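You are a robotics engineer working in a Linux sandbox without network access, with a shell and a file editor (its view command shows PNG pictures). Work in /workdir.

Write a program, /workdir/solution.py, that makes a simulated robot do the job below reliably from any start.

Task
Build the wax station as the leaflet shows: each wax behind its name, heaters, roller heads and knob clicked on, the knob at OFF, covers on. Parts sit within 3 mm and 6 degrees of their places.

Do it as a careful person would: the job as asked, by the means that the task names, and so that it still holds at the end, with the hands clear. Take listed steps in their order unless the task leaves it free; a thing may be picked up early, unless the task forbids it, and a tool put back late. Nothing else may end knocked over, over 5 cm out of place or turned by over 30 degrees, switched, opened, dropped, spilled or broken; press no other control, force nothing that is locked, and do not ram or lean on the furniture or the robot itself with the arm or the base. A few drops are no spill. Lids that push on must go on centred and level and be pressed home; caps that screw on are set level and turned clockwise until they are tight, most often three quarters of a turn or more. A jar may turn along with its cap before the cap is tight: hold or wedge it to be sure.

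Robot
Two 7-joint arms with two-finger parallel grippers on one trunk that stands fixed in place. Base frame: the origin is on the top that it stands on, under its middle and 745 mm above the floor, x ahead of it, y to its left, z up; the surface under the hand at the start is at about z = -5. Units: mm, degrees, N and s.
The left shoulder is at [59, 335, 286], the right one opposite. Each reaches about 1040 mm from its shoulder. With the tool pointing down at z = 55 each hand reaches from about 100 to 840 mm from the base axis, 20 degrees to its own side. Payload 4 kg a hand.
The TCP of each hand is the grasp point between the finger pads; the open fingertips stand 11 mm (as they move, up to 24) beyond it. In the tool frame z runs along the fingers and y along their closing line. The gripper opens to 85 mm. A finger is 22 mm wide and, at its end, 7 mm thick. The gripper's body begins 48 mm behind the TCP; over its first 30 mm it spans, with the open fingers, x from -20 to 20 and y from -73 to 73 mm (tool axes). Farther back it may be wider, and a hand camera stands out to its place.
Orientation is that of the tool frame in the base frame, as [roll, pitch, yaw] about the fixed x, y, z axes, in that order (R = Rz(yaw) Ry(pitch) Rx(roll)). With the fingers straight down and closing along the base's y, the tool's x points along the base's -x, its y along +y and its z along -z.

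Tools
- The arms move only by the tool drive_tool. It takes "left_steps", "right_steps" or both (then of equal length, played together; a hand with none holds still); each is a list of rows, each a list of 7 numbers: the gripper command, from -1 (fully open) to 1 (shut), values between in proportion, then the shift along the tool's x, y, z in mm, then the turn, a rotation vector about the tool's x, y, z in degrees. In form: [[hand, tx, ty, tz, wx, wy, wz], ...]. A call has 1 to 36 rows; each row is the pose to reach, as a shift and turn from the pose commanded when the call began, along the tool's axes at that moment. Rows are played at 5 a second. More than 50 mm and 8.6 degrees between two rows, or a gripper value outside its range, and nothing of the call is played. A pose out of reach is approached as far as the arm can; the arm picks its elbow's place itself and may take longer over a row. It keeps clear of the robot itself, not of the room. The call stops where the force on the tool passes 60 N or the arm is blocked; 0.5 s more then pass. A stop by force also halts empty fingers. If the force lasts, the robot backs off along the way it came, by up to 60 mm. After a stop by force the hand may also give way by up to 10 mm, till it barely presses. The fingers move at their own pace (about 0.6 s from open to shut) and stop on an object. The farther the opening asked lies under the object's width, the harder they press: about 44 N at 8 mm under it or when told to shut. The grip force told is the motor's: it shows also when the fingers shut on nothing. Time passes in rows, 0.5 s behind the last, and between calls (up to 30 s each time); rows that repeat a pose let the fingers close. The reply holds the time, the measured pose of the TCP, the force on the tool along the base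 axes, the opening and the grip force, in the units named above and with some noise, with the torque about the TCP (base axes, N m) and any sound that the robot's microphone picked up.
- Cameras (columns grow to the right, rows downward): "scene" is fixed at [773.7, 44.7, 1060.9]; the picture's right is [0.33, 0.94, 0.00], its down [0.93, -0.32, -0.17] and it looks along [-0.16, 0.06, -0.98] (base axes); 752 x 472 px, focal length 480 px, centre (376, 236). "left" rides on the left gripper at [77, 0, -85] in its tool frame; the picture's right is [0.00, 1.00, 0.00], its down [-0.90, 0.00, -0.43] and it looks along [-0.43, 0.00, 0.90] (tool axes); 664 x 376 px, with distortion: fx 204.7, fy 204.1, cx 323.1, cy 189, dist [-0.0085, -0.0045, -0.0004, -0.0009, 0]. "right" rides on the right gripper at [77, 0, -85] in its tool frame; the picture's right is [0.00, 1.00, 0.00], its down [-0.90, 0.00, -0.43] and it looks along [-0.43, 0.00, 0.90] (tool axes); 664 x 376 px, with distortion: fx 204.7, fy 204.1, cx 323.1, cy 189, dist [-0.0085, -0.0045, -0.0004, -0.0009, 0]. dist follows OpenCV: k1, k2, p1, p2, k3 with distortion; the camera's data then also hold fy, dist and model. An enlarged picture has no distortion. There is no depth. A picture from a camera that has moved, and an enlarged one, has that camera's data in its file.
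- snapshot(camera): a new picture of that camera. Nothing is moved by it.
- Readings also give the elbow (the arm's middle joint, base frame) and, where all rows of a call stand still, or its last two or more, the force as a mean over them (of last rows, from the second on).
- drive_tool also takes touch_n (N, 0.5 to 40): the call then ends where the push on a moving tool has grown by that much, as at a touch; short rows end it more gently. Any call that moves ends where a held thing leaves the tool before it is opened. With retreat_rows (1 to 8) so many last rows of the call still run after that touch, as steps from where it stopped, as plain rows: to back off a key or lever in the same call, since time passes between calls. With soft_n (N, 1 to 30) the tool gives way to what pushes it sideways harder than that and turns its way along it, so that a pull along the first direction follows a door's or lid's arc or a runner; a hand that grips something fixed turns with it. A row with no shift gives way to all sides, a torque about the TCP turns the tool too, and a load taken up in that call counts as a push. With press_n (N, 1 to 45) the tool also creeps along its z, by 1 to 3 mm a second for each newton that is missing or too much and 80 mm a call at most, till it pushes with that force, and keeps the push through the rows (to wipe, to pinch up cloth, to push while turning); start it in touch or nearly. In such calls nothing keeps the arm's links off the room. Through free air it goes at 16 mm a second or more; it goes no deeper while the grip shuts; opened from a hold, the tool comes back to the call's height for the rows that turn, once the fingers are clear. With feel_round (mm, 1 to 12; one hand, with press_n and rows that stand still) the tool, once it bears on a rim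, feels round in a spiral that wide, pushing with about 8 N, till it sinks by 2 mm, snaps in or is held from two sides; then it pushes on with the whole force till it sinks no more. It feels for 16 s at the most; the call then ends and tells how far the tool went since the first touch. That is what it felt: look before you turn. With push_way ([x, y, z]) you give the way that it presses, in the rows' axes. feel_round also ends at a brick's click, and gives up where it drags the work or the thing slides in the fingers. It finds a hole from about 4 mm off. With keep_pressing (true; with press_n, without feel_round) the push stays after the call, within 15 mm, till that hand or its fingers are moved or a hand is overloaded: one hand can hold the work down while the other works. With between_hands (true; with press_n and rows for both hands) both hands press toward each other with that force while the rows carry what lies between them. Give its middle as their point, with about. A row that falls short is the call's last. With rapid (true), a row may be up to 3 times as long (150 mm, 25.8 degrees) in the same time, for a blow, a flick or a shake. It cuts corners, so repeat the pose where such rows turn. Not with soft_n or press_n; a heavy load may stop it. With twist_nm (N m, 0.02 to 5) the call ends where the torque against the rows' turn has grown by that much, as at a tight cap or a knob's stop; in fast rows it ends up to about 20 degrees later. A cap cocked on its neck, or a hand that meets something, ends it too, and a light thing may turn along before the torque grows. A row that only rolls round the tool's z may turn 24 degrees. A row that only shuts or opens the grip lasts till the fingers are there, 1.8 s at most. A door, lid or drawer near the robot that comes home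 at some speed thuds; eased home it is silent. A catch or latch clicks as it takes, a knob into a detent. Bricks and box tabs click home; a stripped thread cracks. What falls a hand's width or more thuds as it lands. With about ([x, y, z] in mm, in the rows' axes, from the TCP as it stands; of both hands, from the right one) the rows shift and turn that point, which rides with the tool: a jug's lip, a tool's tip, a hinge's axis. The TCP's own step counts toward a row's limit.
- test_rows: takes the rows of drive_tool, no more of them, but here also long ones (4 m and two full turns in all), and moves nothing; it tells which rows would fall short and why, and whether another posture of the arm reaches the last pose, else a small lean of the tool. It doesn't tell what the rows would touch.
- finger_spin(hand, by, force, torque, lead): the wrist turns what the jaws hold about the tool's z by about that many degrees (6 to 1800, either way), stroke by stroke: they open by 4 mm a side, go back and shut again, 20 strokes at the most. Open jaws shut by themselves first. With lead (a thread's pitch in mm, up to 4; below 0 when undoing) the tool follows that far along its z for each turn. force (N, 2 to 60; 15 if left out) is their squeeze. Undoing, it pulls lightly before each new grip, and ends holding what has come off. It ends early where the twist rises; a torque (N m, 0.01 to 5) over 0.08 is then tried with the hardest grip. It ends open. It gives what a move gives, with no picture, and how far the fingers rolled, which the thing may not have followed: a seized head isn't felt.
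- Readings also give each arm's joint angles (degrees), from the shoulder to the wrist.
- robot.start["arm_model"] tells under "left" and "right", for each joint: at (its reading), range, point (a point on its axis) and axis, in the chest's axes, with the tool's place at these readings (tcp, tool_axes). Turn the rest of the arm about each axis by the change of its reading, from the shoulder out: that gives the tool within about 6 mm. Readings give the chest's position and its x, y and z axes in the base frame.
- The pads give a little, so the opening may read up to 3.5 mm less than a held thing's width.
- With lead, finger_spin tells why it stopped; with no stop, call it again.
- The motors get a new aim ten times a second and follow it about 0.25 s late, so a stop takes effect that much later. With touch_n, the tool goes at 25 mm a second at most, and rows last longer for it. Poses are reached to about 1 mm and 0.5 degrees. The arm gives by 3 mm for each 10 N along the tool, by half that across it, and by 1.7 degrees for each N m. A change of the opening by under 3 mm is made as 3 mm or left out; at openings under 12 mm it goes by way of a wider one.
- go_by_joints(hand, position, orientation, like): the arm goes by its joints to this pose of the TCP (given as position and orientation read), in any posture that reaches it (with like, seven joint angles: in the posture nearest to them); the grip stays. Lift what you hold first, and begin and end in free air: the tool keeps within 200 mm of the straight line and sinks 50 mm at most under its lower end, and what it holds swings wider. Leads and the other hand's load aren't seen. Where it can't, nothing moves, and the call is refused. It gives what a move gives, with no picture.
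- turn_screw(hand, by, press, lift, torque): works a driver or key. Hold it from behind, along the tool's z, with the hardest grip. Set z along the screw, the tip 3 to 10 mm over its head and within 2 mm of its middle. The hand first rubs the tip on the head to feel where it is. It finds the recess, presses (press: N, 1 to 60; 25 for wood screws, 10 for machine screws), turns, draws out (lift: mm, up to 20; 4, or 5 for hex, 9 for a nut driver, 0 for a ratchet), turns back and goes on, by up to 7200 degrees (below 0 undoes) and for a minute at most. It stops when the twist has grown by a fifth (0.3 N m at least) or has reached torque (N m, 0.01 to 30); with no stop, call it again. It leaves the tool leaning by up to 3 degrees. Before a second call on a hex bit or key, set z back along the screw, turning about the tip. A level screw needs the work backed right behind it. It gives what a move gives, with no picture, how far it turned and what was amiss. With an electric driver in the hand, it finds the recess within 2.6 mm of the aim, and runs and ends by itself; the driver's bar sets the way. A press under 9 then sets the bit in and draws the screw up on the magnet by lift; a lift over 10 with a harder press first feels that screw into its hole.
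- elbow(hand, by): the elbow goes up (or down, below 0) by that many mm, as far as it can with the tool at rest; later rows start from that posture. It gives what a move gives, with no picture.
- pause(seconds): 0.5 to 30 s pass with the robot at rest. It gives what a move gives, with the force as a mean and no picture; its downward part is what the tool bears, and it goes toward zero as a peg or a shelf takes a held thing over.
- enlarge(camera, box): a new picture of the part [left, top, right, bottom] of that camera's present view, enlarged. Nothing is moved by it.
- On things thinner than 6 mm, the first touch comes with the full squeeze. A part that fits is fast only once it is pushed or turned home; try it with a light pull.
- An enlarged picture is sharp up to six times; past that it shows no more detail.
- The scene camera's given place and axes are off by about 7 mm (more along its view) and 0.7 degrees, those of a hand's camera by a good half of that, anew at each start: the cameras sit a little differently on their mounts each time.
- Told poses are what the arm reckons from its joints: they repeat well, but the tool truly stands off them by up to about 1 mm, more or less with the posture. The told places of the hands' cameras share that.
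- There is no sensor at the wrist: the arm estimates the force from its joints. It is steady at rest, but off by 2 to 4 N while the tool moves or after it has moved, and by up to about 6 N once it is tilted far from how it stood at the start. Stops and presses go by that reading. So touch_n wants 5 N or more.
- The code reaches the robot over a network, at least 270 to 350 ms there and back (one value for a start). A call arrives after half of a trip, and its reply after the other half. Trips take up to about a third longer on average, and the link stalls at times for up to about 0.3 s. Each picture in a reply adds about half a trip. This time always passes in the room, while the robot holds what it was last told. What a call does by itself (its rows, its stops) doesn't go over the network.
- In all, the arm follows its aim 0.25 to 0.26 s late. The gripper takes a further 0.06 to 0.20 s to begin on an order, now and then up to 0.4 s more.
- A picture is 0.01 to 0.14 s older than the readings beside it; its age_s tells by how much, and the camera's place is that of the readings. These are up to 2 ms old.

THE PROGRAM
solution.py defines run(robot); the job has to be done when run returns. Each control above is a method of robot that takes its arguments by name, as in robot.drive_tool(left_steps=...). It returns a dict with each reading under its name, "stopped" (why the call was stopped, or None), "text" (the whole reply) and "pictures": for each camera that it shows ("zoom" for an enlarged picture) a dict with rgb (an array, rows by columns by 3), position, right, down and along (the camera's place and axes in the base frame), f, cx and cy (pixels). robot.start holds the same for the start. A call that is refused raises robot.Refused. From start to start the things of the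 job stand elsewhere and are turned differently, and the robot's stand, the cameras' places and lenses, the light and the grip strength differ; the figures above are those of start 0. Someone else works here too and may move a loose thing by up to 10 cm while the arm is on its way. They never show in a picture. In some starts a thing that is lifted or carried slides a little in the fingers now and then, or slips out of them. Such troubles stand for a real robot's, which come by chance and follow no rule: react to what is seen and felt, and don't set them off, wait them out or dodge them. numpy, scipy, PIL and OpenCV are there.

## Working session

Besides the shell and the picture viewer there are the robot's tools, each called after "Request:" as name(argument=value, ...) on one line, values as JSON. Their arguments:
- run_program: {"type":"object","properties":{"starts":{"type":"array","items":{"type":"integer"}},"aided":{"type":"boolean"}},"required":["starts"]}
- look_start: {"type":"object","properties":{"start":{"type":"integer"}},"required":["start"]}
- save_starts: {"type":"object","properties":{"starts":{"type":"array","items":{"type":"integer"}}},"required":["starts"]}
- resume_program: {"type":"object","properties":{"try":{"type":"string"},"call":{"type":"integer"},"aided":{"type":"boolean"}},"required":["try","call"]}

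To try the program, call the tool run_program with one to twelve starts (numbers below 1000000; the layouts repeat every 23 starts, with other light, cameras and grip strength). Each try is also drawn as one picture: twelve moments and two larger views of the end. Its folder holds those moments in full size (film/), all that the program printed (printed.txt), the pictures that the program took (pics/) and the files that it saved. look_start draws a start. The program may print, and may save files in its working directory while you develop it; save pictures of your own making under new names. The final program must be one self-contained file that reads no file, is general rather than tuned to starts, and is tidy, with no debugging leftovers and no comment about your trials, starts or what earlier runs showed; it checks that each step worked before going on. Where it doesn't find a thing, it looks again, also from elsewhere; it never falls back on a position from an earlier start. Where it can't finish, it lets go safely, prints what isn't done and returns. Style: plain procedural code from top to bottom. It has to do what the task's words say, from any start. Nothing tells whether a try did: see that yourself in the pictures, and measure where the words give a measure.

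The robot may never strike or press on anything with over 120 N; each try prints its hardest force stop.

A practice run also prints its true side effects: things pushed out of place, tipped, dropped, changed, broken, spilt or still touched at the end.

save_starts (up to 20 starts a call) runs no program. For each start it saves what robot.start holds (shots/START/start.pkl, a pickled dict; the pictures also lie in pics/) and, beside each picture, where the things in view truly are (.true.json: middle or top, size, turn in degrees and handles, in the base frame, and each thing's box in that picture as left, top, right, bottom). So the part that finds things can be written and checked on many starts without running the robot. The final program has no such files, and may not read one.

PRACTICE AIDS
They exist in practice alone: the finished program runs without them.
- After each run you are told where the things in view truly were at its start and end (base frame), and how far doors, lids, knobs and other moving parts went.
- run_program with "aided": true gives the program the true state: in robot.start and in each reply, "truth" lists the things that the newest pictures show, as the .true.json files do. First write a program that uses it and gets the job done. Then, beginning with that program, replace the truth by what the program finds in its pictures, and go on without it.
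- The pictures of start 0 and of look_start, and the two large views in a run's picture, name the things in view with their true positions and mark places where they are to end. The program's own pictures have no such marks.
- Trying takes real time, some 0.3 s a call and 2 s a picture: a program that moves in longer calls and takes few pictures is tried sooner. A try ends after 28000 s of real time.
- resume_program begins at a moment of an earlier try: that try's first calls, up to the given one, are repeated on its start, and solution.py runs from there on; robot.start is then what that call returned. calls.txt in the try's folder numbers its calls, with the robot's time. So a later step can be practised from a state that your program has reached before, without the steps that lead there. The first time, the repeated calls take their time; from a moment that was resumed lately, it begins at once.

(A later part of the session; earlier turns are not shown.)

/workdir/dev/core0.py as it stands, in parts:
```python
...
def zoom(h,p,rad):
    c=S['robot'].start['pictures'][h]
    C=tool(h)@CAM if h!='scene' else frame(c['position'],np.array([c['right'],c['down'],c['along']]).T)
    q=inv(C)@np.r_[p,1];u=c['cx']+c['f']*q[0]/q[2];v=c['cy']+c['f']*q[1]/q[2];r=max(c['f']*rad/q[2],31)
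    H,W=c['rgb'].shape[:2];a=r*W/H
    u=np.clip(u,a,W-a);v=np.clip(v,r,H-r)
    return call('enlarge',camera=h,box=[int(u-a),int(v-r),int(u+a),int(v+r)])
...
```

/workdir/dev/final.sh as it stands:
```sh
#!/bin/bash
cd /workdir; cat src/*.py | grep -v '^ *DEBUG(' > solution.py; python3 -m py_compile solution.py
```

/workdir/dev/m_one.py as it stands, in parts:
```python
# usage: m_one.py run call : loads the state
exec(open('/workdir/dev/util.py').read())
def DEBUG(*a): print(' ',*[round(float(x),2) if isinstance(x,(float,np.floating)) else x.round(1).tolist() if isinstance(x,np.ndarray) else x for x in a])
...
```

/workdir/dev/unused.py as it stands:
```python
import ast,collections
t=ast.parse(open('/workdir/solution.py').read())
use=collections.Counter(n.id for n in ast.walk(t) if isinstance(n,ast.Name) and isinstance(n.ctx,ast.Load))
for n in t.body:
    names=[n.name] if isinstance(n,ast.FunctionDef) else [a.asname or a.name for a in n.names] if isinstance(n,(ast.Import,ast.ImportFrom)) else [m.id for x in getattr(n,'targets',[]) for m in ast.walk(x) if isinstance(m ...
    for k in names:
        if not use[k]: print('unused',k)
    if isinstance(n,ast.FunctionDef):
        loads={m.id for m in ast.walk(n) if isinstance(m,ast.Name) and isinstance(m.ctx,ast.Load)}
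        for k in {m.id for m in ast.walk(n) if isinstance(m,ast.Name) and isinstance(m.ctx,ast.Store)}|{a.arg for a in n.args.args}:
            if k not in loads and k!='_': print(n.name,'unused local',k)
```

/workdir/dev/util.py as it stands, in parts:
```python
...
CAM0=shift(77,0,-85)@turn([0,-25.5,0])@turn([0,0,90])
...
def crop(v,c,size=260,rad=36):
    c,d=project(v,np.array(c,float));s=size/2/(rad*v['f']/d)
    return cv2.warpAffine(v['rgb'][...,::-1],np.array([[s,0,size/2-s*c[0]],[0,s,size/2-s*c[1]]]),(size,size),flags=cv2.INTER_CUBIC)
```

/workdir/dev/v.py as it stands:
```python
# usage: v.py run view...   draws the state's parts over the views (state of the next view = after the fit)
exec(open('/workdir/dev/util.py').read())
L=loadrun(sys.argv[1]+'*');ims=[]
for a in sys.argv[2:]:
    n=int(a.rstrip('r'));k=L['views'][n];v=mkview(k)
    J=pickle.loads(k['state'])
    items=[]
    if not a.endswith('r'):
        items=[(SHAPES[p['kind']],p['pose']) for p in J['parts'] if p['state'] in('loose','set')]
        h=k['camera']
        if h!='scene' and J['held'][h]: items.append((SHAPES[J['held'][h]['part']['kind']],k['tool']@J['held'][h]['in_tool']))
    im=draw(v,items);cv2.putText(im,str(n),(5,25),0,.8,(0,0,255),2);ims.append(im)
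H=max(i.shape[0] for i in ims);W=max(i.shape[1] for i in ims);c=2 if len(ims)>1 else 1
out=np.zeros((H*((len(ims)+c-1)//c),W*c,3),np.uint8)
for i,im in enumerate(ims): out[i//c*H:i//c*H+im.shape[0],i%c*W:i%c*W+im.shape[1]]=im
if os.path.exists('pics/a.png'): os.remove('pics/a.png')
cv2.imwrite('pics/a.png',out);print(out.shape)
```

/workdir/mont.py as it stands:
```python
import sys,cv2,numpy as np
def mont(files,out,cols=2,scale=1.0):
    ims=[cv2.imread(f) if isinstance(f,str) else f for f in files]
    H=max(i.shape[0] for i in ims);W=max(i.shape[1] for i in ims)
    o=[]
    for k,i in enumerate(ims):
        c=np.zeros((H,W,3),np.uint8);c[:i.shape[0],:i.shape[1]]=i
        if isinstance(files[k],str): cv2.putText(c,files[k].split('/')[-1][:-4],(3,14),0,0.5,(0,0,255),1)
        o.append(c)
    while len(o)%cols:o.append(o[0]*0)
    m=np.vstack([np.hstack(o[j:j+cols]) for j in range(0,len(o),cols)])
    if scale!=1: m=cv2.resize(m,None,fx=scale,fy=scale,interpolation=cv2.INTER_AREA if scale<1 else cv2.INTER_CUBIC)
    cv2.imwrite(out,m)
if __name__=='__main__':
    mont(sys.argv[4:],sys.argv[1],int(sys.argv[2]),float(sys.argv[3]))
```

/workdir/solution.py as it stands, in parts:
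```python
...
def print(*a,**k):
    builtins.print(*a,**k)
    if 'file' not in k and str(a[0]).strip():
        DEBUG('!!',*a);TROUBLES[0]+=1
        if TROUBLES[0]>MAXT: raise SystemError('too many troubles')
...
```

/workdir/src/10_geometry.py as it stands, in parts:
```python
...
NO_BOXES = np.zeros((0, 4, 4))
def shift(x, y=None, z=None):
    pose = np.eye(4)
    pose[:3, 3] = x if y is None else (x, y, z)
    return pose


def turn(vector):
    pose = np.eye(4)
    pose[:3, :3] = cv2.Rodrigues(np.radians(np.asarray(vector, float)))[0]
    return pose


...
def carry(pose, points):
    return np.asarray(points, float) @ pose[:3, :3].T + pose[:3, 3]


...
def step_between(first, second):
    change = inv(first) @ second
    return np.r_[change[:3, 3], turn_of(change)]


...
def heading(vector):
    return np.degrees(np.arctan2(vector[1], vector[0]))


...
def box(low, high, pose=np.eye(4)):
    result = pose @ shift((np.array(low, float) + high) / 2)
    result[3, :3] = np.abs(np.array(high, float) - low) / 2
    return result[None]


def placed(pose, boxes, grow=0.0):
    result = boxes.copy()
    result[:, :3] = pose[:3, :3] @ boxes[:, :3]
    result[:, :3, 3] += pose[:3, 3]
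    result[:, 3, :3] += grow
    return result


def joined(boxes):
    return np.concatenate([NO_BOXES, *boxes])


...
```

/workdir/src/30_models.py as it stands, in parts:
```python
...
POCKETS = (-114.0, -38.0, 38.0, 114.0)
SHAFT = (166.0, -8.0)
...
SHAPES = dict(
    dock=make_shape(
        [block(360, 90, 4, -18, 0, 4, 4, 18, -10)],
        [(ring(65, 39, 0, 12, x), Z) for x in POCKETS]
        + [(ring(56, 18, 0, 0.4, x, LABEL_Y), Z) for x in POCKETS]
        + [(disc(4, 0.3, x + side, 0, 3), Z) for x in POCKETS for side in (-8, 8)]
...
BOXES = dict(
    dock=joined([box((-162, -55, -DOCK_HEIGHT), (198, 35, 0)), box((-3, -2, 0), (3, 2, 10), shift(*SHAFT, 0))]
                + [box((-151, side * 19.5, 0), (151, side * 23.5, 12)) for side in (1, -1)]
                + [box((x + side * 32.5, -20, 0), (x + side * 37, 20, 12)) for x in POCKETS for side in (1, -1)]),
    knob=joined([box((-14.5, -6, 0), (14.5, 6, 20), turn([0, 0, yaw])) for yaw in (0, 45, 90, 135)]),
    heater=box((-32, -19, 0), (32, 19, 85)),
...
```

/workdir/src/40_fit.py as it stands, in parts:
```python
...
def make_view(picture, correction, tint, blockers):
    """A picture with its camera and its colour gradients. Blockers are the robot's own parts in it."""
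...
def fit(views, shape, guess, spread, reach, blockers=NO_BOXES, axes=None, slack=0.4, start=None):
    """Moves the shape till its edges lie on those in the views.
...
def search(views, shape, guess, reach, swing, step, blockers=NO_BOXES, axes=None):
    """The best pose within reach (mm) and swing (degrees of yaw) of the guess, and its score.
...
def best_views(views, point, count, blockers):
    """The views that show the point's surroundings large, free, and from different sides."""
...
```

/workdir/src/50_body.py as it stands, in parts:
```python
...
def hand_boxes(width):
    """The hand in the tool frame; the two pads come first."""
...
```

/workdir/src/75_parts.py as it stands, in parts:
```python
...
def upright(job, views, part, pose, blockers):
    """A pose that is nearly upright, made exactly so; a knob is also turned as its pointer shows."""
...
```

View /workdir/runs/029_start42/film.png

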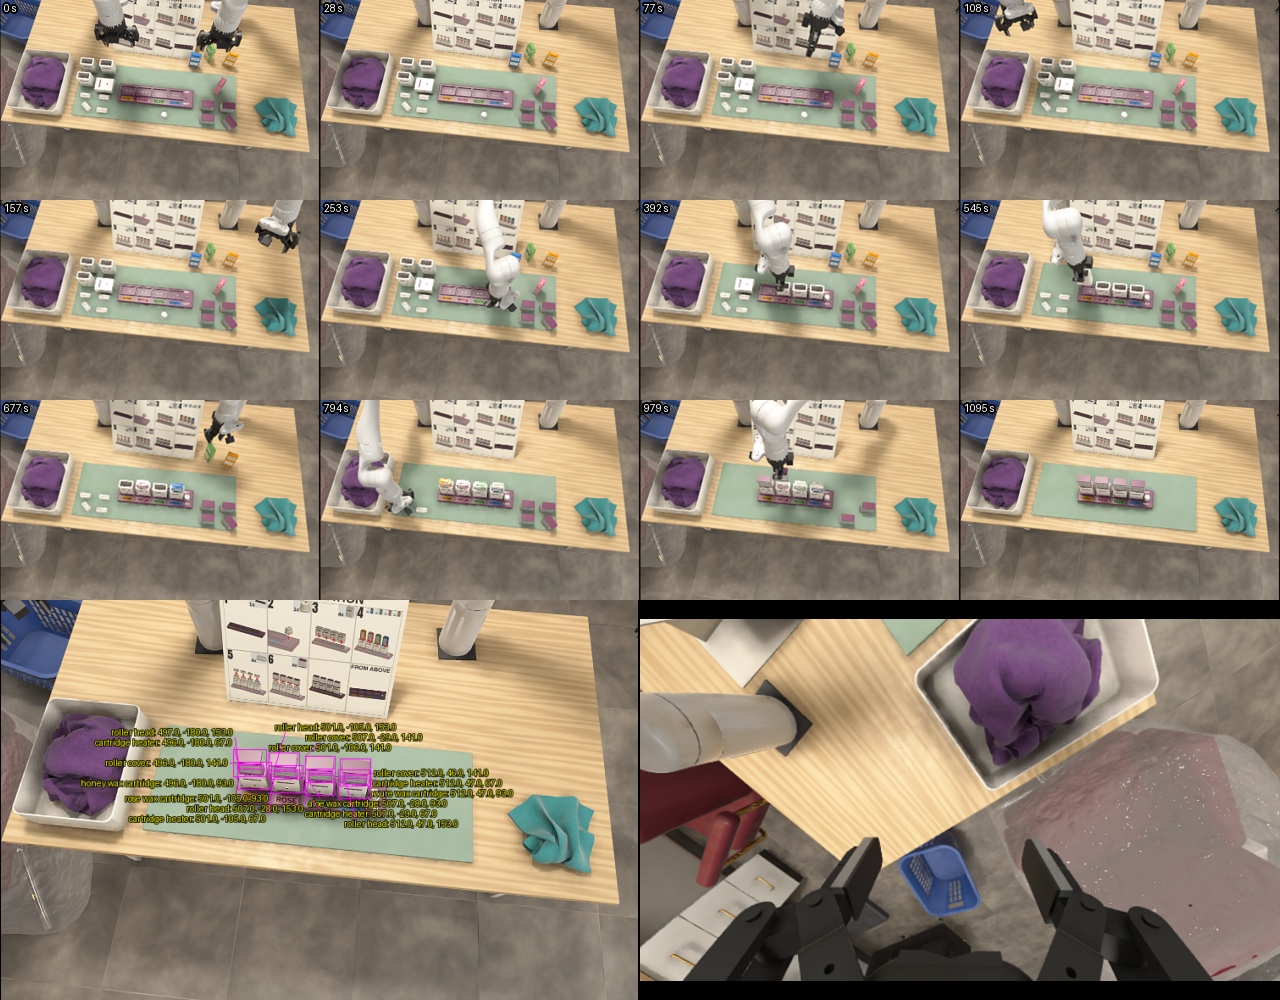

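View /workdir/pics/d.png

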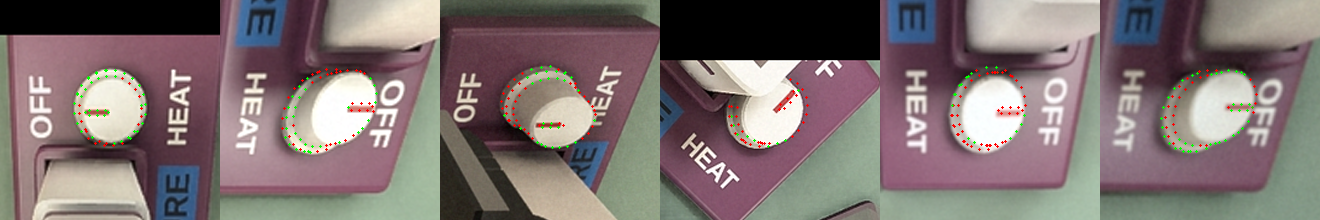

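```bash
cd /workdir && grep -h pointer runs/029_*/debug.txt; python3 dev/v.py 029_start42 87r 131r 113r 32r
```

```text
c121 v32 t251 r362 pointer [0.3 -0.4 0.0 -0.0 -0.0 -1.8]
c129 v32 t276 r383 pointer [-0.7 -0.0 0.1 0.0 -0.0 2.4]
c141 v39 t306 r414 pointer [-0.4 -0.2 0.1 -0.0 -0.0 1.7]
c117 v32 t258 r339 pointer [0.1 -0.1 0.0 -0.0 -0.0 0.2]
c130 v32 t286 r424 pointer [-0.3 -0.3 0.2 0.0 0.0 1.4]
c124 v32 t269 r381 pointer [0.5 -0.3 0.3 -0.0 -0.0 -1.6]
(754, 1328, 3)
```

```bash
cd /workdir && dev/final.sh && wc solution.py && grep -n -i -E 'debug|open\(|pickle|truth|import ' solution.py; python3 dev/unused.py; awk 'length>120' solution.py | wc -l; md5sum solution.py; python3 -c "print([(s,s%23) for s in range(1000,1023)])"
```

```text
  2099  12428 101299 solution.py
3:import functools
4:import itertools
6:import cv2
7:import numpy as np
8:from numpy.linalg import inv, norm
9:from scipy.linalg import block_diag
10:from scipy.optimize import least_squares
11:from scipy.spatial import ConvexHull
12:from scipy.spatial.transform import Rotation
2044:def is_open(job, seat):
2055:        undone = [seat for seat in seats if is_open(job, seat)]
unused run
0
c1072a7ab92152aacd6878b610dafbab  solution.py
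[(1000, 11), (1001, 12), (1002, 13), (1003, 14), (1004, 15), (1005, 16), (1006, 17), (1007, 18), (1008, 19), (1009, 20), (1010, 21), (1011, 22), (1012, 0), (1013, 1), (1014, 2), (1015, 3), (1016, 4), (1017, 5), (1018, 6), (1019, 7), (1020, 8), (1021, 9), (1022, 10)]
```

Request:
run_program(starts=[1000,1001,1003,1004,1005,1006,1007,1009,1011,1012,1015])

```text
start 1000: the program ran to its end; ended at 1015 s after 525 calls; force stops 0; side effects: none; picture: runs/030_start1000/film.png
truly, at the start (base frame, mm): honey wax cartridge middle [236.0, 253.0, 52.0], turned 82.0 degrees; roller cover middle [576.0, 223.0, 35.0], turned 90.0 degrees; rose wax cartridge middle [609.0, 398.0, 52.0], turned 175.0 degrees; roller cover middle [595.0, 308.0, 35.0], turned -77.0 degrees; aloe wax cartridge middle [354.0, 292.0, 60.0], turned 121.0 degrees; roller cover middle [511.0, 223.0, 35.0], turned 90.0 degrees; azure wax cartridge middle [425.0, 335.0, 60.0], turned -15.0 degrees; roller cover middle [511.0, 315.0, 35.0], turned 90.0 degrees; cartridge heater middle [444.0, -267.0, 46.0], turned 90.0 degrees; roller head middle [579.0, -267.0, 15.0], turned 90.0 degrees; cartridge heater middle [444.0, -359.0, 46.0], turned 90.0 degrees; roller head middle [593.0, -338.0, 15.0], turned -102.0 degrees; cartridge heater middle [362.0, -286.0, 23.0], turned -86.0 degrees; roller head middle [514.0, -267.0, 15.0], turned 90.0 degrees; cartridge heater middle [369.0, -360.0, 46.0], turned 90.0 degrees; roller head middle [514.0, -359.0, 15.0], turned 90.0 degrees
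truly, at the end (base frame, mm): honey wax cartridge middle [474.0, -154.0, 92.0], turned 90.0 degrees; roller cover middle [473.0, -3.0, 140.0], turned 90.0 degrees; rose wax cartridge middle [474.0, -78.0, 92.0], turned 90.0 degrees; roller cover middle [473.0, 74.0, 140.0], turned -89.0 degrees; aloe wax cartridge middle [474.0, -2.0, 92.0], turned 90.0 degrees; roller cover middle [474.0, -79.0, 140.0], turned -89.0 degrees; azure wax cartridge middle [473.0, 74.0, 92.0], turned -89.0 degrees; roller cover middle [474.0, -153.0, 140.0], turned -90.0 degrees; cartridge heater middle [473.0, -2.0, 66.0], turned 90.0 degrees; roller head middle [474.0, -78.0, 152.0], turned 90.0 degrees; cartridge heater middle [473.0, 74.0, 66.0], turned 91.0 degrees; roller head middle [474.0, -154.0, 152.0], turned -90.0 degrees; cartridge heater middle [474.0, -154.0, 66.0], turned 90.0 degrees; roller head middle [474.0, -2.0, 152.0], turned 90.0 degrees; cartridge heater middle [474.0, -78.0, 66.0], turned 90.0 degrees; roller head middle [473.0, 74.0, 152.0], turned 90.0 degrees
The wax station is built.

start 1001: the program ran to its end; ended at 1021 s after 506 calls; force stops 0; side effects: none; picture: runs/030_start1001/film.png
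truly, at the start (base frame, mm): honey wax cartridge middle [211.0, 14.0, 47.0], turned -152.0 degrees; roller cover middle [497.0, 134.0, 29.0], turned 128.0 degrees; rose wax cartridge middle [310.0, 159.0, 55.0], turned 13.0 degrees; roller cover middle [448.0, 198.0, 29.0], turned 24.0 degrees; aloe wax cartridge middle [303.0, 41.0, 55.0], turned -138.0 degrees; roller cover middle [445.0, 94.0, 29.0], turned 128.0 degrees; azure wax cartridge middle [295.0, -117.0, 47.0], turned 75.0 degrees; roller cover middle [389.0, 166.0, 29.0], turned 128.0 degrees; cartridge heater middle [693.0, -334.0, 41.0], turned 128.0 degrees; roller head middle [800.0, -251.0, 10.0], turned 128.0 degrees; cartridge heater middle [750.0, -407.0, 41.0], turned 128.0 degrees; roller head middle [856.0, -323.0, 10.0], turned 128.0 degrees; cartridge heater middle [634.0, -381.0, 41.0], turned 128.0 degrees; roller head middle [748.0, -291.0, 10.0], turned 128.0 degrees; cartridge heater middle [681.0, -473.0, 17.0], turned 148.0 degrees; roller head middle [805.0, -363.0, 10.0], turned 128.0 degrees
truly, at the end (base frame, mm): honey wax cartridge middle [648.0, -227.0, 87.0], turned -52.0 degrees; roller cover middle [601.0, -166.0, 134.0], turned -52.0 degrees; rose wax cartridge middle [601.0, -166.0, 87.0], turned 128.0 degrees; roller cover middle [554.0, -107.0, 134.0], turned 129.0 degrees; aloe wax cartridge middle [554.0, -107.0, 87.0], turned -52.0 degrees; roller cover middle [649.0, -226.0, 134.0], turned 128.0 degrees; azure wax cartridge middle [508.0, -47.0, 87.0], turned 128.0 degrees; roller cover middle [508.0, -47.0, 134.0], turned 128.0 degrees; cartridge heater middle [554.0, -107.0, 61.0], turned 128.0 degrees; roller head middle [602.0, -166.0, 147.0], turned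 -52.0 degrees; cartridge heater middle [601.0, -167.0, 61.0], turned -52.0 degrees; roller head middle [648.0, -227.0, 147.0], turned 128.0 degrees; cartridge heater middle [507.0, -47.0, 61.0], turned 128.0 degrees; roller head middle [508.0, -47.0, 147.0], turned 128.0 degrees; cartridge heater middle [648.0, -227.0, 61.0], turned 128.0 degrees; roller head middle [554.0, -107.0, 147.0], turned -52.0 degrees
The wax station is built.

start 1003: the program ran to its end; ended at 869 s after 451 calls; force stops 0; side effects: none; picture: runs/030_start1003/film.png
truly, at the start (base frame, mm): honey wax cartridge middle [409.0, 517.0, 49.0], turned 164.0 degrees; roller cover middle [694.0, 436.0, 31.0], turned 83.0 degrees; rose wax cartridge middle [544.0, 481.0, 57.0], turned -114.0 degrees; roller cover middle [705.0, 527.0, 31.0], turned 83.0 degrees; aloe wax cartridge middle [408.0, 595.0, 49.0], turned 121.0 degrees; roller cover middle [630.0, 444.0, 31.0], turned 83.0 degrees; azure wax cartridge middle [531.0, 651.0, 49.0], turned -47.0 degrees; roller cover middle [640.0, 535.0, 31.0], turned 83.0 degrees; cartridge heater middle [503.0, -35.0, 43.0], turned 83.0 degrees; roller head middle [637.0, -51.0, 12.0], turned 83.0 degrees; cartridge heater middle [492.0, -126.0, 43.0], turned 83.0 degrees; roller head middle [633.0, -128.0, 12.0], turned 72.0 degrees; cartridge heater middle [429.0, -26.0, 43.0], turned 83.0 degrees; roller head middle [580.0, -25.0, 12.0], turned 55.0 degrees; cartridge heater middle [418.0, -117.0, 43.0], turned 83.0 degrees; roller head middle [562.0, -134.0, 12.0], turned 83.0 degrees
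truly, at the end (base frame, mm): honey wax cartridge middle [547.0, 73.0, 89.0], turned 83.0 degrees; roller cover middle [565.0, 224.0, 137.0], turned -97.0 degrees; rose wax cartridge middle [555.0, 149.0, 89.0], turned -97.0 degrees; roller cover middle [574.0, 300.0, 137.0], turned 83.0 degrees; aloe wax cartridge middle [565.0, 225.0, 89.0], turned 83.0 degrees; roller cover middle [547.0, 73.0, 137.0], turned 83.0 degrees; azure wax cartridge middle [574.0, 301.0, 89.0], turned -97.0 degrees; roller cover middle [555.0, 148.0, 137.0], turned -97.0 degrees; cartridge heater middle [556.0, 149.0, 63.0], turned 83.0 degrees; roller head middle [555.0, 149.0, 149.0], turned 83.0 degrees; cartridge heater middle [547.0, 74.0, 63.0], turned 83.0 degrees; roller head middle [547.0, 73.0, 149.0], turned 84.0 degrees; cartridge heater middle [573.0, 300.0, 63.0], turned 83.0 degrees; roller head middle [574.0, 301.0, 149.0], turned 83.0 degrees; cartridge heater middle [565.0, 225.0, 63.0], turned 83.0 degrees; roller head middle [565.0, 225.0, 149.0], turned 83.0 degrees
The wax station is built.

start 1004: the program ran to its end; ended at 943 s after 473 calls; force stops 0; side effects: none; picture: runs/030_start1004/film.png
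truly, at the start (base frame, mm): honey wax cartridge middle [357.0, 321.0, 63.0], turned -63.0 degrees; roller cover middle [579.0, 264.0, 38.0], turned 87.0 degrees; rose wax cartridge middle [644.0, 275.0, 55.0], turned -34.0 degrees; roller cover middle [584.0, 356.0, 38.0], turned 87.0 degrees; aloe wax cartridge middle [270.0, 353.0, 55.0], turned 115.0 degrees; roller cover middle [514.0, 267.0, 38.0], turned 87.0 degrees; azure wax cartridge middle [501.0, 411.0, 63.0], turned -3.0 degrees; roller cover middle [525.0, 344.0, 38.0], turned -60.0 degrees; cartridge heater middle [419.0, -218.0, 49.0], turned 87.0 degrees; roller head middle [552.0, -215.0, 18.0], turned 14.0 degrees; cartridge heater middle [414.0, -310.0, 49.0], turned 87.0 degrees; roller head middle [549.0, -317.0, 18.0], turned 87.0 degrees; cartridge heater middle [344.0, -214.0, 49.0], turned 87.0 degrees; roller head middle [489.0, -222.0, 18.0], turned 87.0 degrees; cartridge heater middle [339.0, -306.0, 49.0], turned 87.0 degrees; roller head middle [484.0, -314.0, 18.0], turned 87.0 degrees
truly, at the end (base frame, mm): honey wax cartridge middle [455.0, -107.0, 95.0], turned -93.0 degrees; roller cover middle [459.0, -31.0, 143.0], turned -93.0 degrees; rose wax cartridge middle [459.0, -30.0, 95.0], turned -93.0 degrees; roller cover middle [467.0, 119.0, 143.0], turned 87.0 degrees; aloe wax cartridge middle [464.0, 46.0, 95.0], turned 87.0 degrees; roller cover middle [455.0, -107.0, 143.0], turned 87.0 degrees; azure wax cartridge middle [468.0, 120.0, 95.0], turned -93.0 degrees; roller cover middle [464.0, 45.0, 143.0], turned -94.0 degrees; cartridge heater middle [467.0, 121.0, 69.0], turned 87.0 degrees; roller head middle [464.0, 46.0, 155.0], turned 87.0 degrees; cartridge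 heater middle [463.0, 45.0, 69.0], turned 87.0 degrees; roller head middle [468.0, 120.0, 155.0], turned 87.0 degrees; cartridge heater middle [459.0, -31.0, 69.0], turned 87.0 degrees; roller head middle [459.0, -30.0, 155.0], turned 87.0 degrees; cartridge heater middle [455.0, -107.0, 69.0], turned 87.0 degrees; roller head middle [455.0, -107.0, 155.0], turned 87.0 degrees
The wax station is built.

start 1005: the program ran to its end; ended at 920 s after 471 calls; force stops 0; side effects: none; picture: runs/030_start1005/film.png
truly, at the start (base frame, mm): honey wax cartridge middle [418.0, 72.0, 59.0], turned 107.0 degrees; roller cover middle [650.0, -29.0, 34.0], turned 95.0 degrees; rose wax cartridge middle [564.0, 171.0, 51.0], turned -164.0 degrees; roller cover middle [641.0, 62.0, 34.0], turned 95.0 degrees; aloe wax cartridge middle [312.0, -62.0, 51.0], turned 68.0 degrees; roller cover middle [585.0, -35.0, 34.0], turned 95.0 degrees; azure wax cartridge middle [343.0, -134.0, 51.0], turned 108.0 degrees; roller cover middle [576.0, 56.0, 34.0], turned 95.0 degrees; cartridge heater middle [562.0, -530.0, 45.0], turned 95.0 degrees; roller head middle [696.0, -517.0, 14.0], turned 95.0 degrees; cartridge heater middle [570.0, -621.0, 45.0], turned 95.0 degrees; roller head middle [705.0, -608.0, 14.0], turned 95.0 degrees; cartridge heater middle [487.0, -537.0, 45.0], turned 95.0 degrees; roller head middle [616.0, -505.0, 14.0], turned 94.0 degrees; cartridge heater middle [496.0, -628.0, 45.0], turned 95.0 degrees; roller head middle [640.0, -615.0, 14.0], turned 95.0 degrees
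truly, at the end (base frame, mm): honey wax cartridge middle [582.0, -414.0, 91.0], turned 95.0 degrees; roller cover middle [569.0, -263.0, 139.0], turned 95.0 degrees; rose wax cartridge middle [575.0, -339.0, 91.0], turned -84.0 degrees; roller cover middle [561.0, -187.0, 139.0], turned 95.0 degrees; aloe wax cartridge middle [568.0, -262.0, 91.0], turned 95.0 degrees; roller cover middle [582.0, -414.0, 139.0], turned -84.0 degrees; azure wax cartridge middle [561.0, -187.0, 91.0], turned 95.0 degrees; roller cover middle [575.0, -339.0, 139.0], turned -84.0 degrees; cartridge heater middle [575.0, -339.0, 65.0], turned -84.0 degrees; roller head middle [568.0, -262.0, 152.0], turned -84.0 degrees; cartridge heater middle [568.0, -263.0, 65.0], turned 95.0 degrees; roller head middle [582.0, -414.0, 151.0], turned 95.0 degrees; cartridge heater middle [560.0, -187.0, 65.0], turned 95.0 degrees; roller head middle [576.0, -339.0, 151.0], turned 96.0 degrees; cartridge heater middle [582.0, -414.0, 65.0], turned 95.0 degrees; roller head middle [561.0, -187.0, 151.0], turned 95.0 degrees
Trying again, as the heater slipped out of the fingers.
The wax station is built.

start 1006: the program ran to its end; ended at 1329 s after 643 calls; force stops 0; side effects: none; picture: runs/030_start1006/film.png
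truly, at the start (base frame, mm): honey wax cartridge middle [273.0, 302.0, 20.0], turned -109.0 degrees; roller cover middle [584.0, 275.0, 33.0], turned 91.0 degrees; rose wax cartridge middle [484.0, 472.0, 51.0], turned 9.0 degrees; roller cover middle [592.0, 379.0, 33.0], turned -172.0 degrees; aloe wax cartridge middle [188.0, 337.0, 6.0], turned -109.0 degrees; roller cover middle [519.0, 273.0, 33.0], turned 91.0 degrees; azure wax cartridge middle [304.0, 207.0, 51.0], turned 102.0 degrees; roller cover middle [517.0, 365.0, 33.0], turned 91.0 degrees; cartridge heater middle [460.0, -218.0, 45.0], turned 91.0 degrees; roller head middle [595.0, -215.0, 14.0], turned 91.0 degrees; cartridge heater middle [462.0, -310.0, 45.0], turned 91.0 degrees; roller head middle [607.0, -293.0, 14.0], turned 138.0 degrees; cartridge heater middle [385.0, -220.0, 45.0], turned 91.0 degrees; roller head middle [538.0, -210.0, 14.0], turned -87.0 degrees; cartridge heater middle [376.0, -319.0, 21.0], turned 8.0 degrees; roller head middle [532.0, -309.0, 14.0], turned 91.0 degrees
truly, at the end (base frame, mm): honey wax cartridge middle [488.0, -104.0, 91.0], turned 92.0 degrees; roller cover middle [487.0, -27.0, 138.0], turned 91.0 degrees; rose wax cartridge middle [487.0, -28.0, 91.0], turned 91.0 degrees; roller cover middle [485.0, 48.0, 138.0], turned -89.0 degrees; aloe wax cartridge middle [486.0, 48.0, 91.0], turned 91.0 degrees; roller cover middle [489.0, -105.0, 138.0], turned -88.0 degrees; azure wax cartridge middle [484.0, 124.0, 91.0], turned 91.0 degrees; roller cover middle [484.0, 124.0, 138.0], turned -89.0 degrees; cartridge heater middle [485.0, 48.0, 65.0], turned 91.0 degrees; roller head middle [487.0, -28.0, 151.0], turned 91.0 degrees; cartridge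 heater middle [484.0, 124.0, 65.0], turned 91.0 degrees; roller head middle [488.0, -104.0, 151.0], turned 92.0 degrees; cartridge heater middle [487.0, -28.0, 65.0], turned 91.0 degrees; roller head middle [486.0, 48.0, 152.0], turned -89.0 degrees; cartridge heater middle [488.0, -104.0, 65.0], turned 91.0 degrees; roller head middle [484.0, 124.0, 151.0], turned 91.0 degrees
Trying again, as the cover is not home.
The wax station is built.

start 1007: the simulator could not run this start; take another

start 1009: the program ran to its end; ended at 1023 s after 511 calls; force stops 0; side effects: none; picture: runs/030_start1009/film.png
truly, at the start (base frame, mm): honey wax cartridge middle [415.0, 14.0, 57.0], turned -5.0 degrees; roller cover middle [650.0, 40.0, 32.0], turned 94.0 degrees; rose wax cartridge middle [519.0, 114.0, 57.0], turned 109.0 degrees; roller cover middle [645.0, 132.0, 32.0], turned 94.0 degrees; aloe wax cartridge middle [430.0, 91.0, 57.0], turned 111.0 degrees; roller cover middle [575.0, 20.0, 32.0], turned -28.0 degrees; azure wax cartridge middle [663.0, 248.0, 49.0], turned -15.0 degrees; roller cover middle [580.0, 128.0, 32.0], turned 94.0 degrees; cartridge heater middle [546.0, -457.0, 43.0], turned 94.0 degrees; roller head middle [681.0, -449.0, 12.0], turned 94.0 degrees; cartridge heater middle [552.0, -549.0, 43.0], turned 94.0 degrees; roller head middle [687.0, -541.0, 12.0], turned 94.0 degrees; cartridge heater middle [481.0, -442.0, 20.0], turned 92.0 degrees; roller head middle [616.0, -453.0, 12.0], turned 94.0 degrees; cartridge heater middle [477.0, -554.0, 43.0], turned 94.0 degrees; roller head middle [622.0, -545.0, 12.0], turned 94.0 degrees
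truly, at the end (base frame, mm): honey wax cartridge middle [570.0, -343.0, 89.0], turned 94.0 degrees; roller cover middle [561.0, -190.0, 137.0], turned 93.0 degrees; rose wax cartridge middle [566.0, -266.0, 89.0], turned 94.0 degrees; roller cover middle [556.0, -115.0, 137.0], turned -86.0 degrees; aloe wax cartridge middle [561.0, -191.0, 89.0], turned 93.0 degrees; roller cover middle [570.0, -342.0, 137.0], turned 94.0 degrees; azure wax cartridge middle [556.0, -115.0, 89.0], turned 94.0 degrees; roller cover middle [565.0, -265.0, 137.0], turned 94.0 degrees; cartridge heater middle [560.0, -191.0, 63.0], turned 94.0 degrees; roller head middle [566.0, -266.0, 150.0], turned 94.0 degrees; cartridge heater middle [565.0, -267.0, 63.0], turned 94.0 degrees; roller head middle [569.0, -343.0, 150.0], turned 94.0 degrees; cartridge heater middle [570.0, -343.0, 63.0], turned 93.0 degrees; roller head middle [556.0, -115.0, 149.0], turned 94.0 degrees; cartridge heater middle [556.0, -115.0, 63.0], turned 94.0 degrees; roller head middle [561.0, -191.0, 149.0], turned 93.0 degrees
Trying again, as the heater slipped out of the fingers.
Trying again, as the heater slipped out of the fingers.
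The wax station is built.

start 1011: the program ran to its end; ended at 1299 s after 667 calls; force stops 0; side effects: none; picture: runs/030_start1011/film.png
truly, at the start (base frame, mm): honey wax cartridge middle [418.0, 372.0, 61.0], turned -75.0 degrees; roller cover middle [586.0, 309.0, 36.0], turned 90.0 degrees; rose wax cartridge middle [607.0, 544.0, 22.0], turned 74.0 degrees; roller cover middle [586.0, 401.0, 36.0], turned 90.0 degrees; aloe wax cartridge middle [300.0, 438.0, 53.0], turned 122.0 degrees; roller cover middle [521.0, 309.0, 36.0], turned 90.0 degrees; azure wax cartridge middle [283.0, 265.0, 21.0], turned -72.0 degrees; roller cover middle [525.0, 418.0, 36.0], turned 99.0 degrees; cartridge heater middle [469.0, -187.0, 24.0], turned -15.0 degrees; roller head middle [589.0, -181.0, 16.0], turned 90.0 degrees; cartridge heater middle [454.0, -273.0, 47.0], turned 90.0 degrees; roller head middle [589.0, -273.0, 16.0], turned 90.0 degrees; cartridge heater middle [368.0, -167.0, 24.0], turned -103.0 degrees; roller head middle [524.0, -181.0, 16.0], turned 90.0 degrees; cartridge heater middle [379.0, -274.0, 47.0], turned 90.0 degrees; roller head middle [524.0, -273.0, 16.0], turned 90.0 degrees
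truly, at the end (base frame, mm): honey wax cartridge middle [484.0, -68.0, 93.0], turned -91.0 degrees; roller cover middle [485.0, 7.0, 141.0], turned 90.0 degrees; rose wax cartridge middle [484.0, 8.0, 93.0], turned -90.0 degrees; roller cover middle [484.0, 84.0, 141.0], turned 90.0 degrees; aloe wax cartridge middle [484.0, 84.0, 93.0], turned 90.0 degrees; roller cover middle [484.0, -67.0, 141.0], turned -90.0 degrees; azure wax cartridge middle [484.0, 160.0, 93.0], turned 91.0 degrees; roller cover middle [483.0, 160.0, 141.0], turned 90.0 degrees; cartridge heater middle [484.0, -68.0, 67.0], turned 90.0 degrees; roller head middle [484.0, -68.0, 153.0], turned 90.0 degrees; cartridge heater middle [483.0, 160.0, 67.0], turned 90.0 degrees; roller head middle [484.0, 8.0, 153.0], turned 91.0 degrees; cartridge heater middle [484.0, 8.0, 67.0], turned 90.0 degrees; roller head middle [484.0, 84.0, 153.0], turned 91.0 degrees; cartridge heater middle [484.0, 84.0, 67.0], turned 90.0 degrees; roller head middle [484.0, 160.0, 153.0], turned 91.0 degrees
Trying again, as something was moved.
Trying again, as the azure wax is not where it was.
Trying again, as the cover slipped out of the fingers.
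The wax station is built.

start 1012: the program ran to its end; ended at 965 s after 488 calls; force stops 0; side effects: none; picture: runs/030_start1012/film.png
truly, at the start (base frame, mm): honey wax cartridge middle [374.0, 308.0, 63.0], turned 1.0 degrees; roller cover middle [580.0, 304.0, 37.0], turned 97.0 degrees; rose wax cartridge middle [452.0, 382.0, 63.0], turned -116.0 degrees; roller cover middle [570.0, 396.0, 37.0], turned 97.0 degrees; aloe wax cartridge middle [294.0, 335.0, 55.0], turned -48.0 degrees; roller cover middle [521.0, 279.0, 37.0], turned 24.0 degrees; azure wax cartridge middle [312.0, 140.0, 10.0], turned -9.0 degrees; roller cover middle [505.0, 388.0, 37.0], turned 97.0 degrees; cartridge heater middle [502.0, -198.0, 49.0], turned 97.0 degrees; roller head middle [636.0, -183.0, 18.0], turned 97.0 degrees; cartridge heater middle [513.0, -289.0, 49.0], turned 97.0 degrees; roller head middle [647.0, -274.0, 18.0], turned 97.0 degrees; cartridge heater middle [428.0, -207.0, 49.0], turned 97.0 degrees; roller head middle [566.0, -200.0, 18.0], turned 15.0 degrees; cartridge heater middle [438.0, -298.0, 49.0], turned 97.0 degrees; roller head middle [579.0, -260.0, 18.0], turned -23.0 degrees
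truly, at the end (base frame, mm): honey wax cartridge middle [520.0, -82.0, 95.0], turned 97.0 degrees; roller cover middle [494.0, 145.0, 142.0], turned -83.0 degrees; rose wax cartridge middle [511.0, -7.0, 95.0], turned -84.0 degrees; roller cover middle [503.0, 69.0, 142.0], turned -84.0 degrees; aloe wax cartridge middle [503.0, 69.0, 95.0], turned -83.0 degrees; roller cover middle [512.0, -7.0, 142.0], turned -84.0 degrees; azure wax cartridge middle [494.0, 145.0, 95.0], turned 97.0 degrees; roller cover middle [520.0, -82.0, 142.0], turned 97.0 degrees; cartridge heater middle [520.0, -82.0, 69.0], turned 97.0 degrees; roller head middle [520.0, -82.0, 155.0], turned 97.0 degrees; cartridge heater middle [511.0, -6.0, 69.0], turned 96.0 degrees; roller head middle [511.0, -7.0, 155.0], turned 96.0 degrees; cartridge heater middle [494.0, 145.0, 69.0], turned 97.0 degrees; roller head middle [503.0, 69.0, 155.0], turned 96.0 degrees; cartridge heater middle [503.0, 69.0, 69.0], turned 97.0 degrees; roller head middle [494.0, 145.0, 155.0], turned -83.0 degrees
The wax station is built.

start 1015: the program ran to its end; ended at 909 s after 464 calls; force stops 0; side effects: none; picture: runs/030_start1015/film.png
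truly, at the start (base frame, mm): honey wax cartridge middle [232.0, 108.0, 59.0], turned 171.0 degrees; roller cover middle [497.0, 163.0, 34.0], turned -95.0 degrees; rose wax cartridge middle [566.0, 124.0, 59.0], turned 163.0 degrees; roller cover middle [430.0, 246.0, 34.0], turned 129.0 degrees; aloe wax cartridge middle [237.0, 19.0, 51.0], turned -136.0 degrees; roller cover middle [437.0, 133.0, 34.0], turned 129.0 degrees; azure wax cartridge middle [304.0, -68.0, 51.0], turned 41.0 degrees; roller cover middle [379.0, 205.0, 34.0], turned 129.0 degrees; cartridge heater middle [688.0, -293.0, 45.0], turned 129.0 degrees; roller head middle [793.0, -209.0, 14.0], turned 129.0 degrees; cartridge heater middle [746.0, -365.0, 45.0], turned 129.0 degrees; roller head middle [851.0, -281.0, 14.0], turned 129.0 degrees; cartridge heater middle [629.0, -340.0, 45.0], turned 129.0 degrees; roller head middle [743.0, -249.0, 14.0], turned 129.0 degrees; cartridge heater middle [687.0, -412.0, 45.0], turned 129.0 degrees; roller head middle [800.0, -321.0, 14.0], turned 129.0 degrees
truly, at the end (base frame, mm): honey wax cartridge middle [643.0, -186.0, 91.0], turned 129.0 degrees; roller cover middle [595.0, -127.0, 139.0], turned -52.0 degrees; rose wax cartridge middle [595.0, -127.0, 91.0], turned -51.0 degrees; roller cover middle [499.0, -8.0, 139.0], turned 129.0 degrees; aloe wax cartridge middle [547.0, -68.0, 91.0], turned -51.0 degrees; roller cover middle [548.0, -67.0, 139.0], turned 129.0 degrees; azure wax cartridge middle [500.0, -7.0, 91.0], turned 129.0 degrees; roller cover middle [644.0, -186.0, 139.0], turned 129.0 degrees; cartridge heater middle [547.0, -67.0, 65.0], turned 129.0 degrees; roller head middle [595.0, -127.0, 151.0], turned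 -51.0 degrees; cartridge heater middle [642.0, -186.0, 65.0], turned 129.0 degrees; roller head middle [643.0, -186.0, 151.0], turned 128.0 degrees; cartridge heater middle [499.0, -8.0, 65.0], turned 129.0 degrees; roller head middle [500.0, -7.0, 151.0], turned -51.0 degrees; cartridge heater middle [594.0, -127.0, 65.0], turned 129.0 degrees; roller head middle [547.0, -68.0, 151.0], turned -51.0 degrees
The wax station is built.
```

```bash
cd /workdir; cp solution.py dev/solution_030.py; ls runs/030_start1006 runs/030_start1006/film; ls runs/030_start1006/pics | tail -8; ls runs/030_start1007 2>&1 | head; cat runs/030_start1006/pics/$(ls runs/030_start1006/pics | grep json | tail -1); tail -5 runs/030_start1006/calls.txt | cut -c1-200; cat dev/util.py
```

```text
runs/030_start1006:
calls.txt
film
film.png
pics
printed.txt
solution.py

runs/030_start1006/film:
00_0s.png
01_45s.png
02_84s.png
03_124s.png
04_179s.png
05_316s.png
06_436s.png
07_638s.png
08_751s.png
09_930s.png
10_1087s.png
11_1329s.png
685_zoom.json
685_zoom.png
691_zoom.json
691_zoom.png
693_zoom.json
693_zoom.png
698_zoom.json
698_zoom.png
ls: cannot access 'runs/030_start1007': No such file or directory
{"position": [486.5, -27.5, 304.8], "right": [0.9996, 0.0274, -0.0032], "down": [0.0262, -0.9018, 0.4313], "along": [0.0089, -0.4312, -0.9022], "f": 372.8, "cx": 332.1, "cy": 174.0, "age_s": 0.091}639 1319.8 s drive_tool
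640 1320.2 s enlarge
641 1323.6 s drive_tool
642 1326.6 s drive_tool
643 1328.7 s go_by_joints
import os
os.environ['OPENBLAS_NUM_THREADS']='1'
import pickle,glob,sys,json,time,os
import numpy as np
np.set_printoptions(precision=2,suppress=True,linewidth=170)
sys.path.insert(0,'/workdir')
from mont import mont
for _f in sorted(glob.glob('/workdir/src/*.py')): exec(compile(open(_f).read(),_f,'exec'))
CAM0=shift(77,0,-85)@turn([0,-25.5,0])@turn([0,0,90])
def oldviews(run):
    L=pickle.load(open(glob.glob(f'/workdir/runs/{run}*/log.pkl')[0],'rb'));out=[]
    for n,kw,r in L:
        if n=='enlarge':
            v=make_view(r['pictures']['zoom']);h=kw['camera']
            v.update(hand=h,tool=r['tool'].get(h),tools=r['tool'],width=r['width'].get(h),widths=r['width'],truth=r.get('truth'));out.append(v)
    return out
def draw(v,items,blockers=None,up=1):
    im=cv2.resize(v['rgb'][...,::-1],None,fx=up,fy=up,interpolation=cv2.INTER_CUBIC).copy()
    for sh,T in items:
        o=outline_in(v,sh,T,NO_BOXES if blockers is None else blockers)
        for p in o[1]:
            q=((p+.5)*up-.5).round().astype(int); im[q[1],q[0]]=(255,255,0)
            if up>1: cv2.circle(im,tuple(map(int,q)),1,(255,255,0),-1)
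    return im
def drawboxes(im,v,boxes,col=(0,255,255)):
    for b in boxes:
        C=np.array(list(itertools.product((-1,1),repeat=3)))
        P=(C*b[3,:3])@b[:3,:3].T+b[:3,3];uv,d=project(v,P)
        for i in range(8):
            for j in range(i):
                if np.abs(C[i]-C[j]).sum()==2 and d[i]>5 and d[j]>5: cv2.line(im,tuple(map(int,uv[i])),tuple(map(int,uv[j])),col,1,cv2.LINE_AA)
    return im
def shapefit(build,par,free,obs,reaches,spread=(3,3,3,2,2,2),blk=None,quiet=False):
    """obs: list of [views, pose]; refines par[free] and poses"""
    from scipy.spatial import cKDTree
    for reach in reaches:
        sh=build(par);shs=[build({**par,k:par[k]+.02}) for k in free]
        Hs=np.eye(len(free))*1;gs=np.zeros(len(free));qs=[]
        for n,o in enumerate(obs):
            B=NO_BOXES if blk is None else blk[n]
            if len(o)<3:o.append(o[1])
            o[1],q=fit(o[0],sh,o[2],spread,reach,B,slack=.01 if len(o[0])==1 else .3,start=o[1]);qs.append(q)
            nv=len(o[0]);N=len(free)+6+3*nv
            H=np.diag(np.r_[np.zeros(len(free)),1/np.square(spread),np.full(3*nv,1/.3**2)]);g=np.zeros(N)
            Rw=np.kron(np.eye(2),o[2][:3,:3]);a=len(free)
            H[a:a+6,a:a+6]=Rw.T@H[a:a+6,a:a+6]@Rw;g[a:a+6]=-H[a:a+6,a:a+6]@step_between(o[2],o[1])
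            for k,v in enumerate(o[0]):
                m=match_edges(v,sh,o[1],reach,B)
                if m is None: continue
                miss=edge_misses(v,m,o[1]);flat=(m['goal']-v['centre'])/v['f']
                push=np.c_[m['normals'],-(m['normals']*flat).sum(1)]@v['pose'][:3,:3].T;po=push@o[1][:3,:3]
                J=np.zeros((len(miss),N))
                for i,s in enumerate(shs):
                    P,D=edge_samples(s,.5)[:2]
                    if 'tree' not in s: s['tree']=cKDTree(P)
                    j=s['tree'].query(m['own'])[1];e=P[j]-m['own'];e-=D[j]*(e*D[j]).sum(1)[:,None];e[norm(e,axis=1)>.1]=0
                    J[:,i]=(e*po).sum(1)/.02
                J[:,a:a+3]=po;J[:,a+3:a+6]=np.radians(np.cross(m['own'],po));J[:,a+6+3*k:a+9+3*k]=push
                w=m['sure']*m['length']/10/(.01+(.4/m['scale'])**2)/(1+(miss/(.6*np.maximum(reach,2/m['scale'])))**2)**2
                H+=J.T@(J*w[:,None]);g+=J.T@(miss*w)
            K=H[:a,a:]@inv(H[a:,a:]);Hs+=H[:a,:a]-K@H[a:,:a];gs+=g[:a]-K@g[a:]
        d=np.linalg.solve(Hs,gs);sd=np.sqrt(np.diag(inv(Hs)))
        for k,x in zip(free,d):par[k]+=x
    print('q',np.round(qs,2));print({k:(round(float(par[k]),2),round(float(s),2)) for k,s in zip(free,sd)})
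    return par
def loadrun(run):
    L=pickle.load(open(sorted(glob.glob(f'/workdir/runs/{run}/log.pkl'))[-1],'rb'));return L
def mkview(k,correction=None):
    t=k['told'];v=make_view(dict(rgb=cv2.imdecode(k['png'],1),position=t[:3,3],right=t[:3,0],down=t[:3,1],along=t[:3,2],f=k['f'],cx=k['centre'][0]+.5,cy=k['centre'][1]+.5),np.eye(4),np.ones(3),k['blockers'])
    v.update({a:k[a] for a in k if a not in('png',)})
    if correction: v['pose']=t@correction[k['camera']]
    return v
def drawmatch(v,sh,T,blk=NO_BOXES,size=420,rad=38):
    c,d=project(v,carry(T,sh['edges'][0].min(0)/2+sh['edges'][0].max(0)/2));s=size/2/(rad*v['f']/d)
    M=np.array([[s,0,size/2-s*c[0]],[0,s,size/2-s*c[1]]]);im=cv2.warpAffine(v['rgb'][...,::-1],M,(size,size),flags=cv2.INTER_CUBIC)
    m=match_edges(v,sh,T,.5,blk)
    if m is None: return im
    ok=(abs(edge_misses(v,m,T))<np.maximum(.4,1/m['scale']))*np.minimum(2*m['sure'],1)
    for p,o in zip(project(v,carry(T,m['own']))[0],ok): cv2.circle(im,tuple(map(int,(M@[*p,1]).round())),1,(0,int(255*o),int(255*(1-o))),-1)
    return im
def crop(v,c,size=260,rad=36):
    c,d=project(v,np.array(c,float));s=size/2/(rad*v['f']/d)
    return cv2.warpAffine(v['rgb'][...,::-1],np.array([[s,0,size/2-s*c[0]],[0,s,size/2-s*c[1]]]),(size,size),flags=cv2.INTER_CUBIC)
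```

```bash
cd /workdir && cat > dev/m_end.py <<'EOF'
# usage: m_end.py run start:x,y,x,y,z ...   (true middles of the honey and azure heaters) - measures the knob in the run's late pictures
exec(open('/workdir/dev/util.py').read())
ims=[];ends=[]
for a in sys.argv[2:]:
    s,q=a.split(':');x0,y0,x1,y1,z=map(float,q.split(','));d=f'/workdir/runs/{sys.argv[1]}_start{s}'
    D0=shift((x0+x1)/2,(y0+y1)/2,z-43)@turn([0,0,heading((x1-x0,y1-y0))]);off=shift(*SHAFT,.7)
    stacks=joined([box((x-32,-19,0),(x+32,19,147),D0) for x in POCKETS]);V=[]
    F=sorted(glob.glob(d+'/pics/*zoom.json'))
    for f in F[-45:]:
        p=json.load(open(f));p['rgb']=cv2.imread(f[:-4]+'png')[...,::-1];v=make_view(p,np.eye(4),np.ones(3),NO_BOXES);v['n']=os.path.basename(f)[:3]
        v['blockers']=joined([stacks]+[placed(v['told']@inv(CAM0),hand_boxes(w)[:10]) for w in (30,55)]);V.append(v)
    res=[]
    for v in best_views(V,carry(D0@off,20*Z),6,NO_BOXES):
        g=search([v],SHAPES['dock'],D0,(12,12,12),2,1.5)[0]
        D,q=fit([v],SHAPES['dock'],g,(3,3,4,.4,.4,.7),2,placed(D0@off,BOXES['knob']),slack=.05)
        p,sh=upright(dict(table=D),[v],dict(kind='knob'),D@off,NO_BOXES);res.append((sh+q,v,D,step_between(D@off,p)))
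    res.sort(key=lambda r:-r[0]);print(s,'knob dx,dy,dz,yaw',np.median([r[3] for r in res[:3]],0)[[0,1,2,5]].round(1),'pics',[r[1]['n'] for r in res[:3]],'of',os.path.basename(F[-1])[:3])
    im=crop(res[0][1],carry(res[0][2]@off,10*Z),200,42);cv2.putText(im,s,(3,18),0,.6,(0,255,255),2)
    e=cv2.imread(sorted(glob.glob(d+'/film/*.png'))[-1]);p=json.load(open(sorted(glob.glob(d+'/pics/*scene.json'))[0]));p['rgb']=e[...,::-1]
    e=crop(make_view(p,np.eye(4),np.ones(3),NO_BOXES),carry(D0,(15,-10,40)),420,230)[110:310]
    ims.append(np.hstack([im,e]))
ims+=[ims[0]*0]*(len(ims)%2)
cv2.imwrite(f'pics/end_{sys.argv[1]}.png',np.vstack([np.hstack(ims[i:i+2]) for i in range(0,len(ims),2)]))
EOF
python3 dev/m_end.py 030 1000:474,-154,473,74,66 1001:648,-227,507,-47,61 1003:547,74,573,300,63 1004:455,-107,467,121,69 1005:582,-414,560,-187,65 1006:488,-104,484,124,65 1009:570,-343,556,-115,63 1011:484,-68,483,160,67 1012:520,-82,494,145,69 1015:642,-186,499,-8,65
```

```text
1000 knob dx,dy,dz,yaw [ 0.1  0.  -0.  -1.1] pics ['574', '578', '408'] of 578
1001 knob dx,dy,dz,yaw [ 0.4 -0.4 -0.  -3.1] pics ['472', '512', '490'] of 558
1003 knob dx,dy,dz,yaw [ 0.  -0.4 -0.1 -9.5] pics ['409', '452', '429'] of 497
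1004 knob dx,dy,dz,yaw [ 0.8  0.1  0.  81. ] pics ['524', '352', '526'] of 526
1005 knob dx,dy,dz,yaw [ 0.3 -0.2  0.  -2.3] pics ['479', '360', '433'] of 521
1006 knob dx,dy,dz,yaw [ 0.2 -0.3  0.   3.1] pics ['593', '664', '613'] of 698
1009 knob dx,dy,dz,yaw [ 0.2  0.1 -0.  -2.1] pics ['477', '472', '549'] of 563
1011 knob dx,dy,dz,yaw [ 0.1 -0.2 -0.  -1.9] pics ['642', '644', '610'] of 724
1012 knob dx,dy,dz,yaw [ 0.1 -0.1  0.   1.8] pics ['517', '537', '504'] of 539
1015 knob dx,dy,dz,yaw [ 0.6 -0.1 -0.  -1.7] pics ['445', '468', '343'] of 515
```

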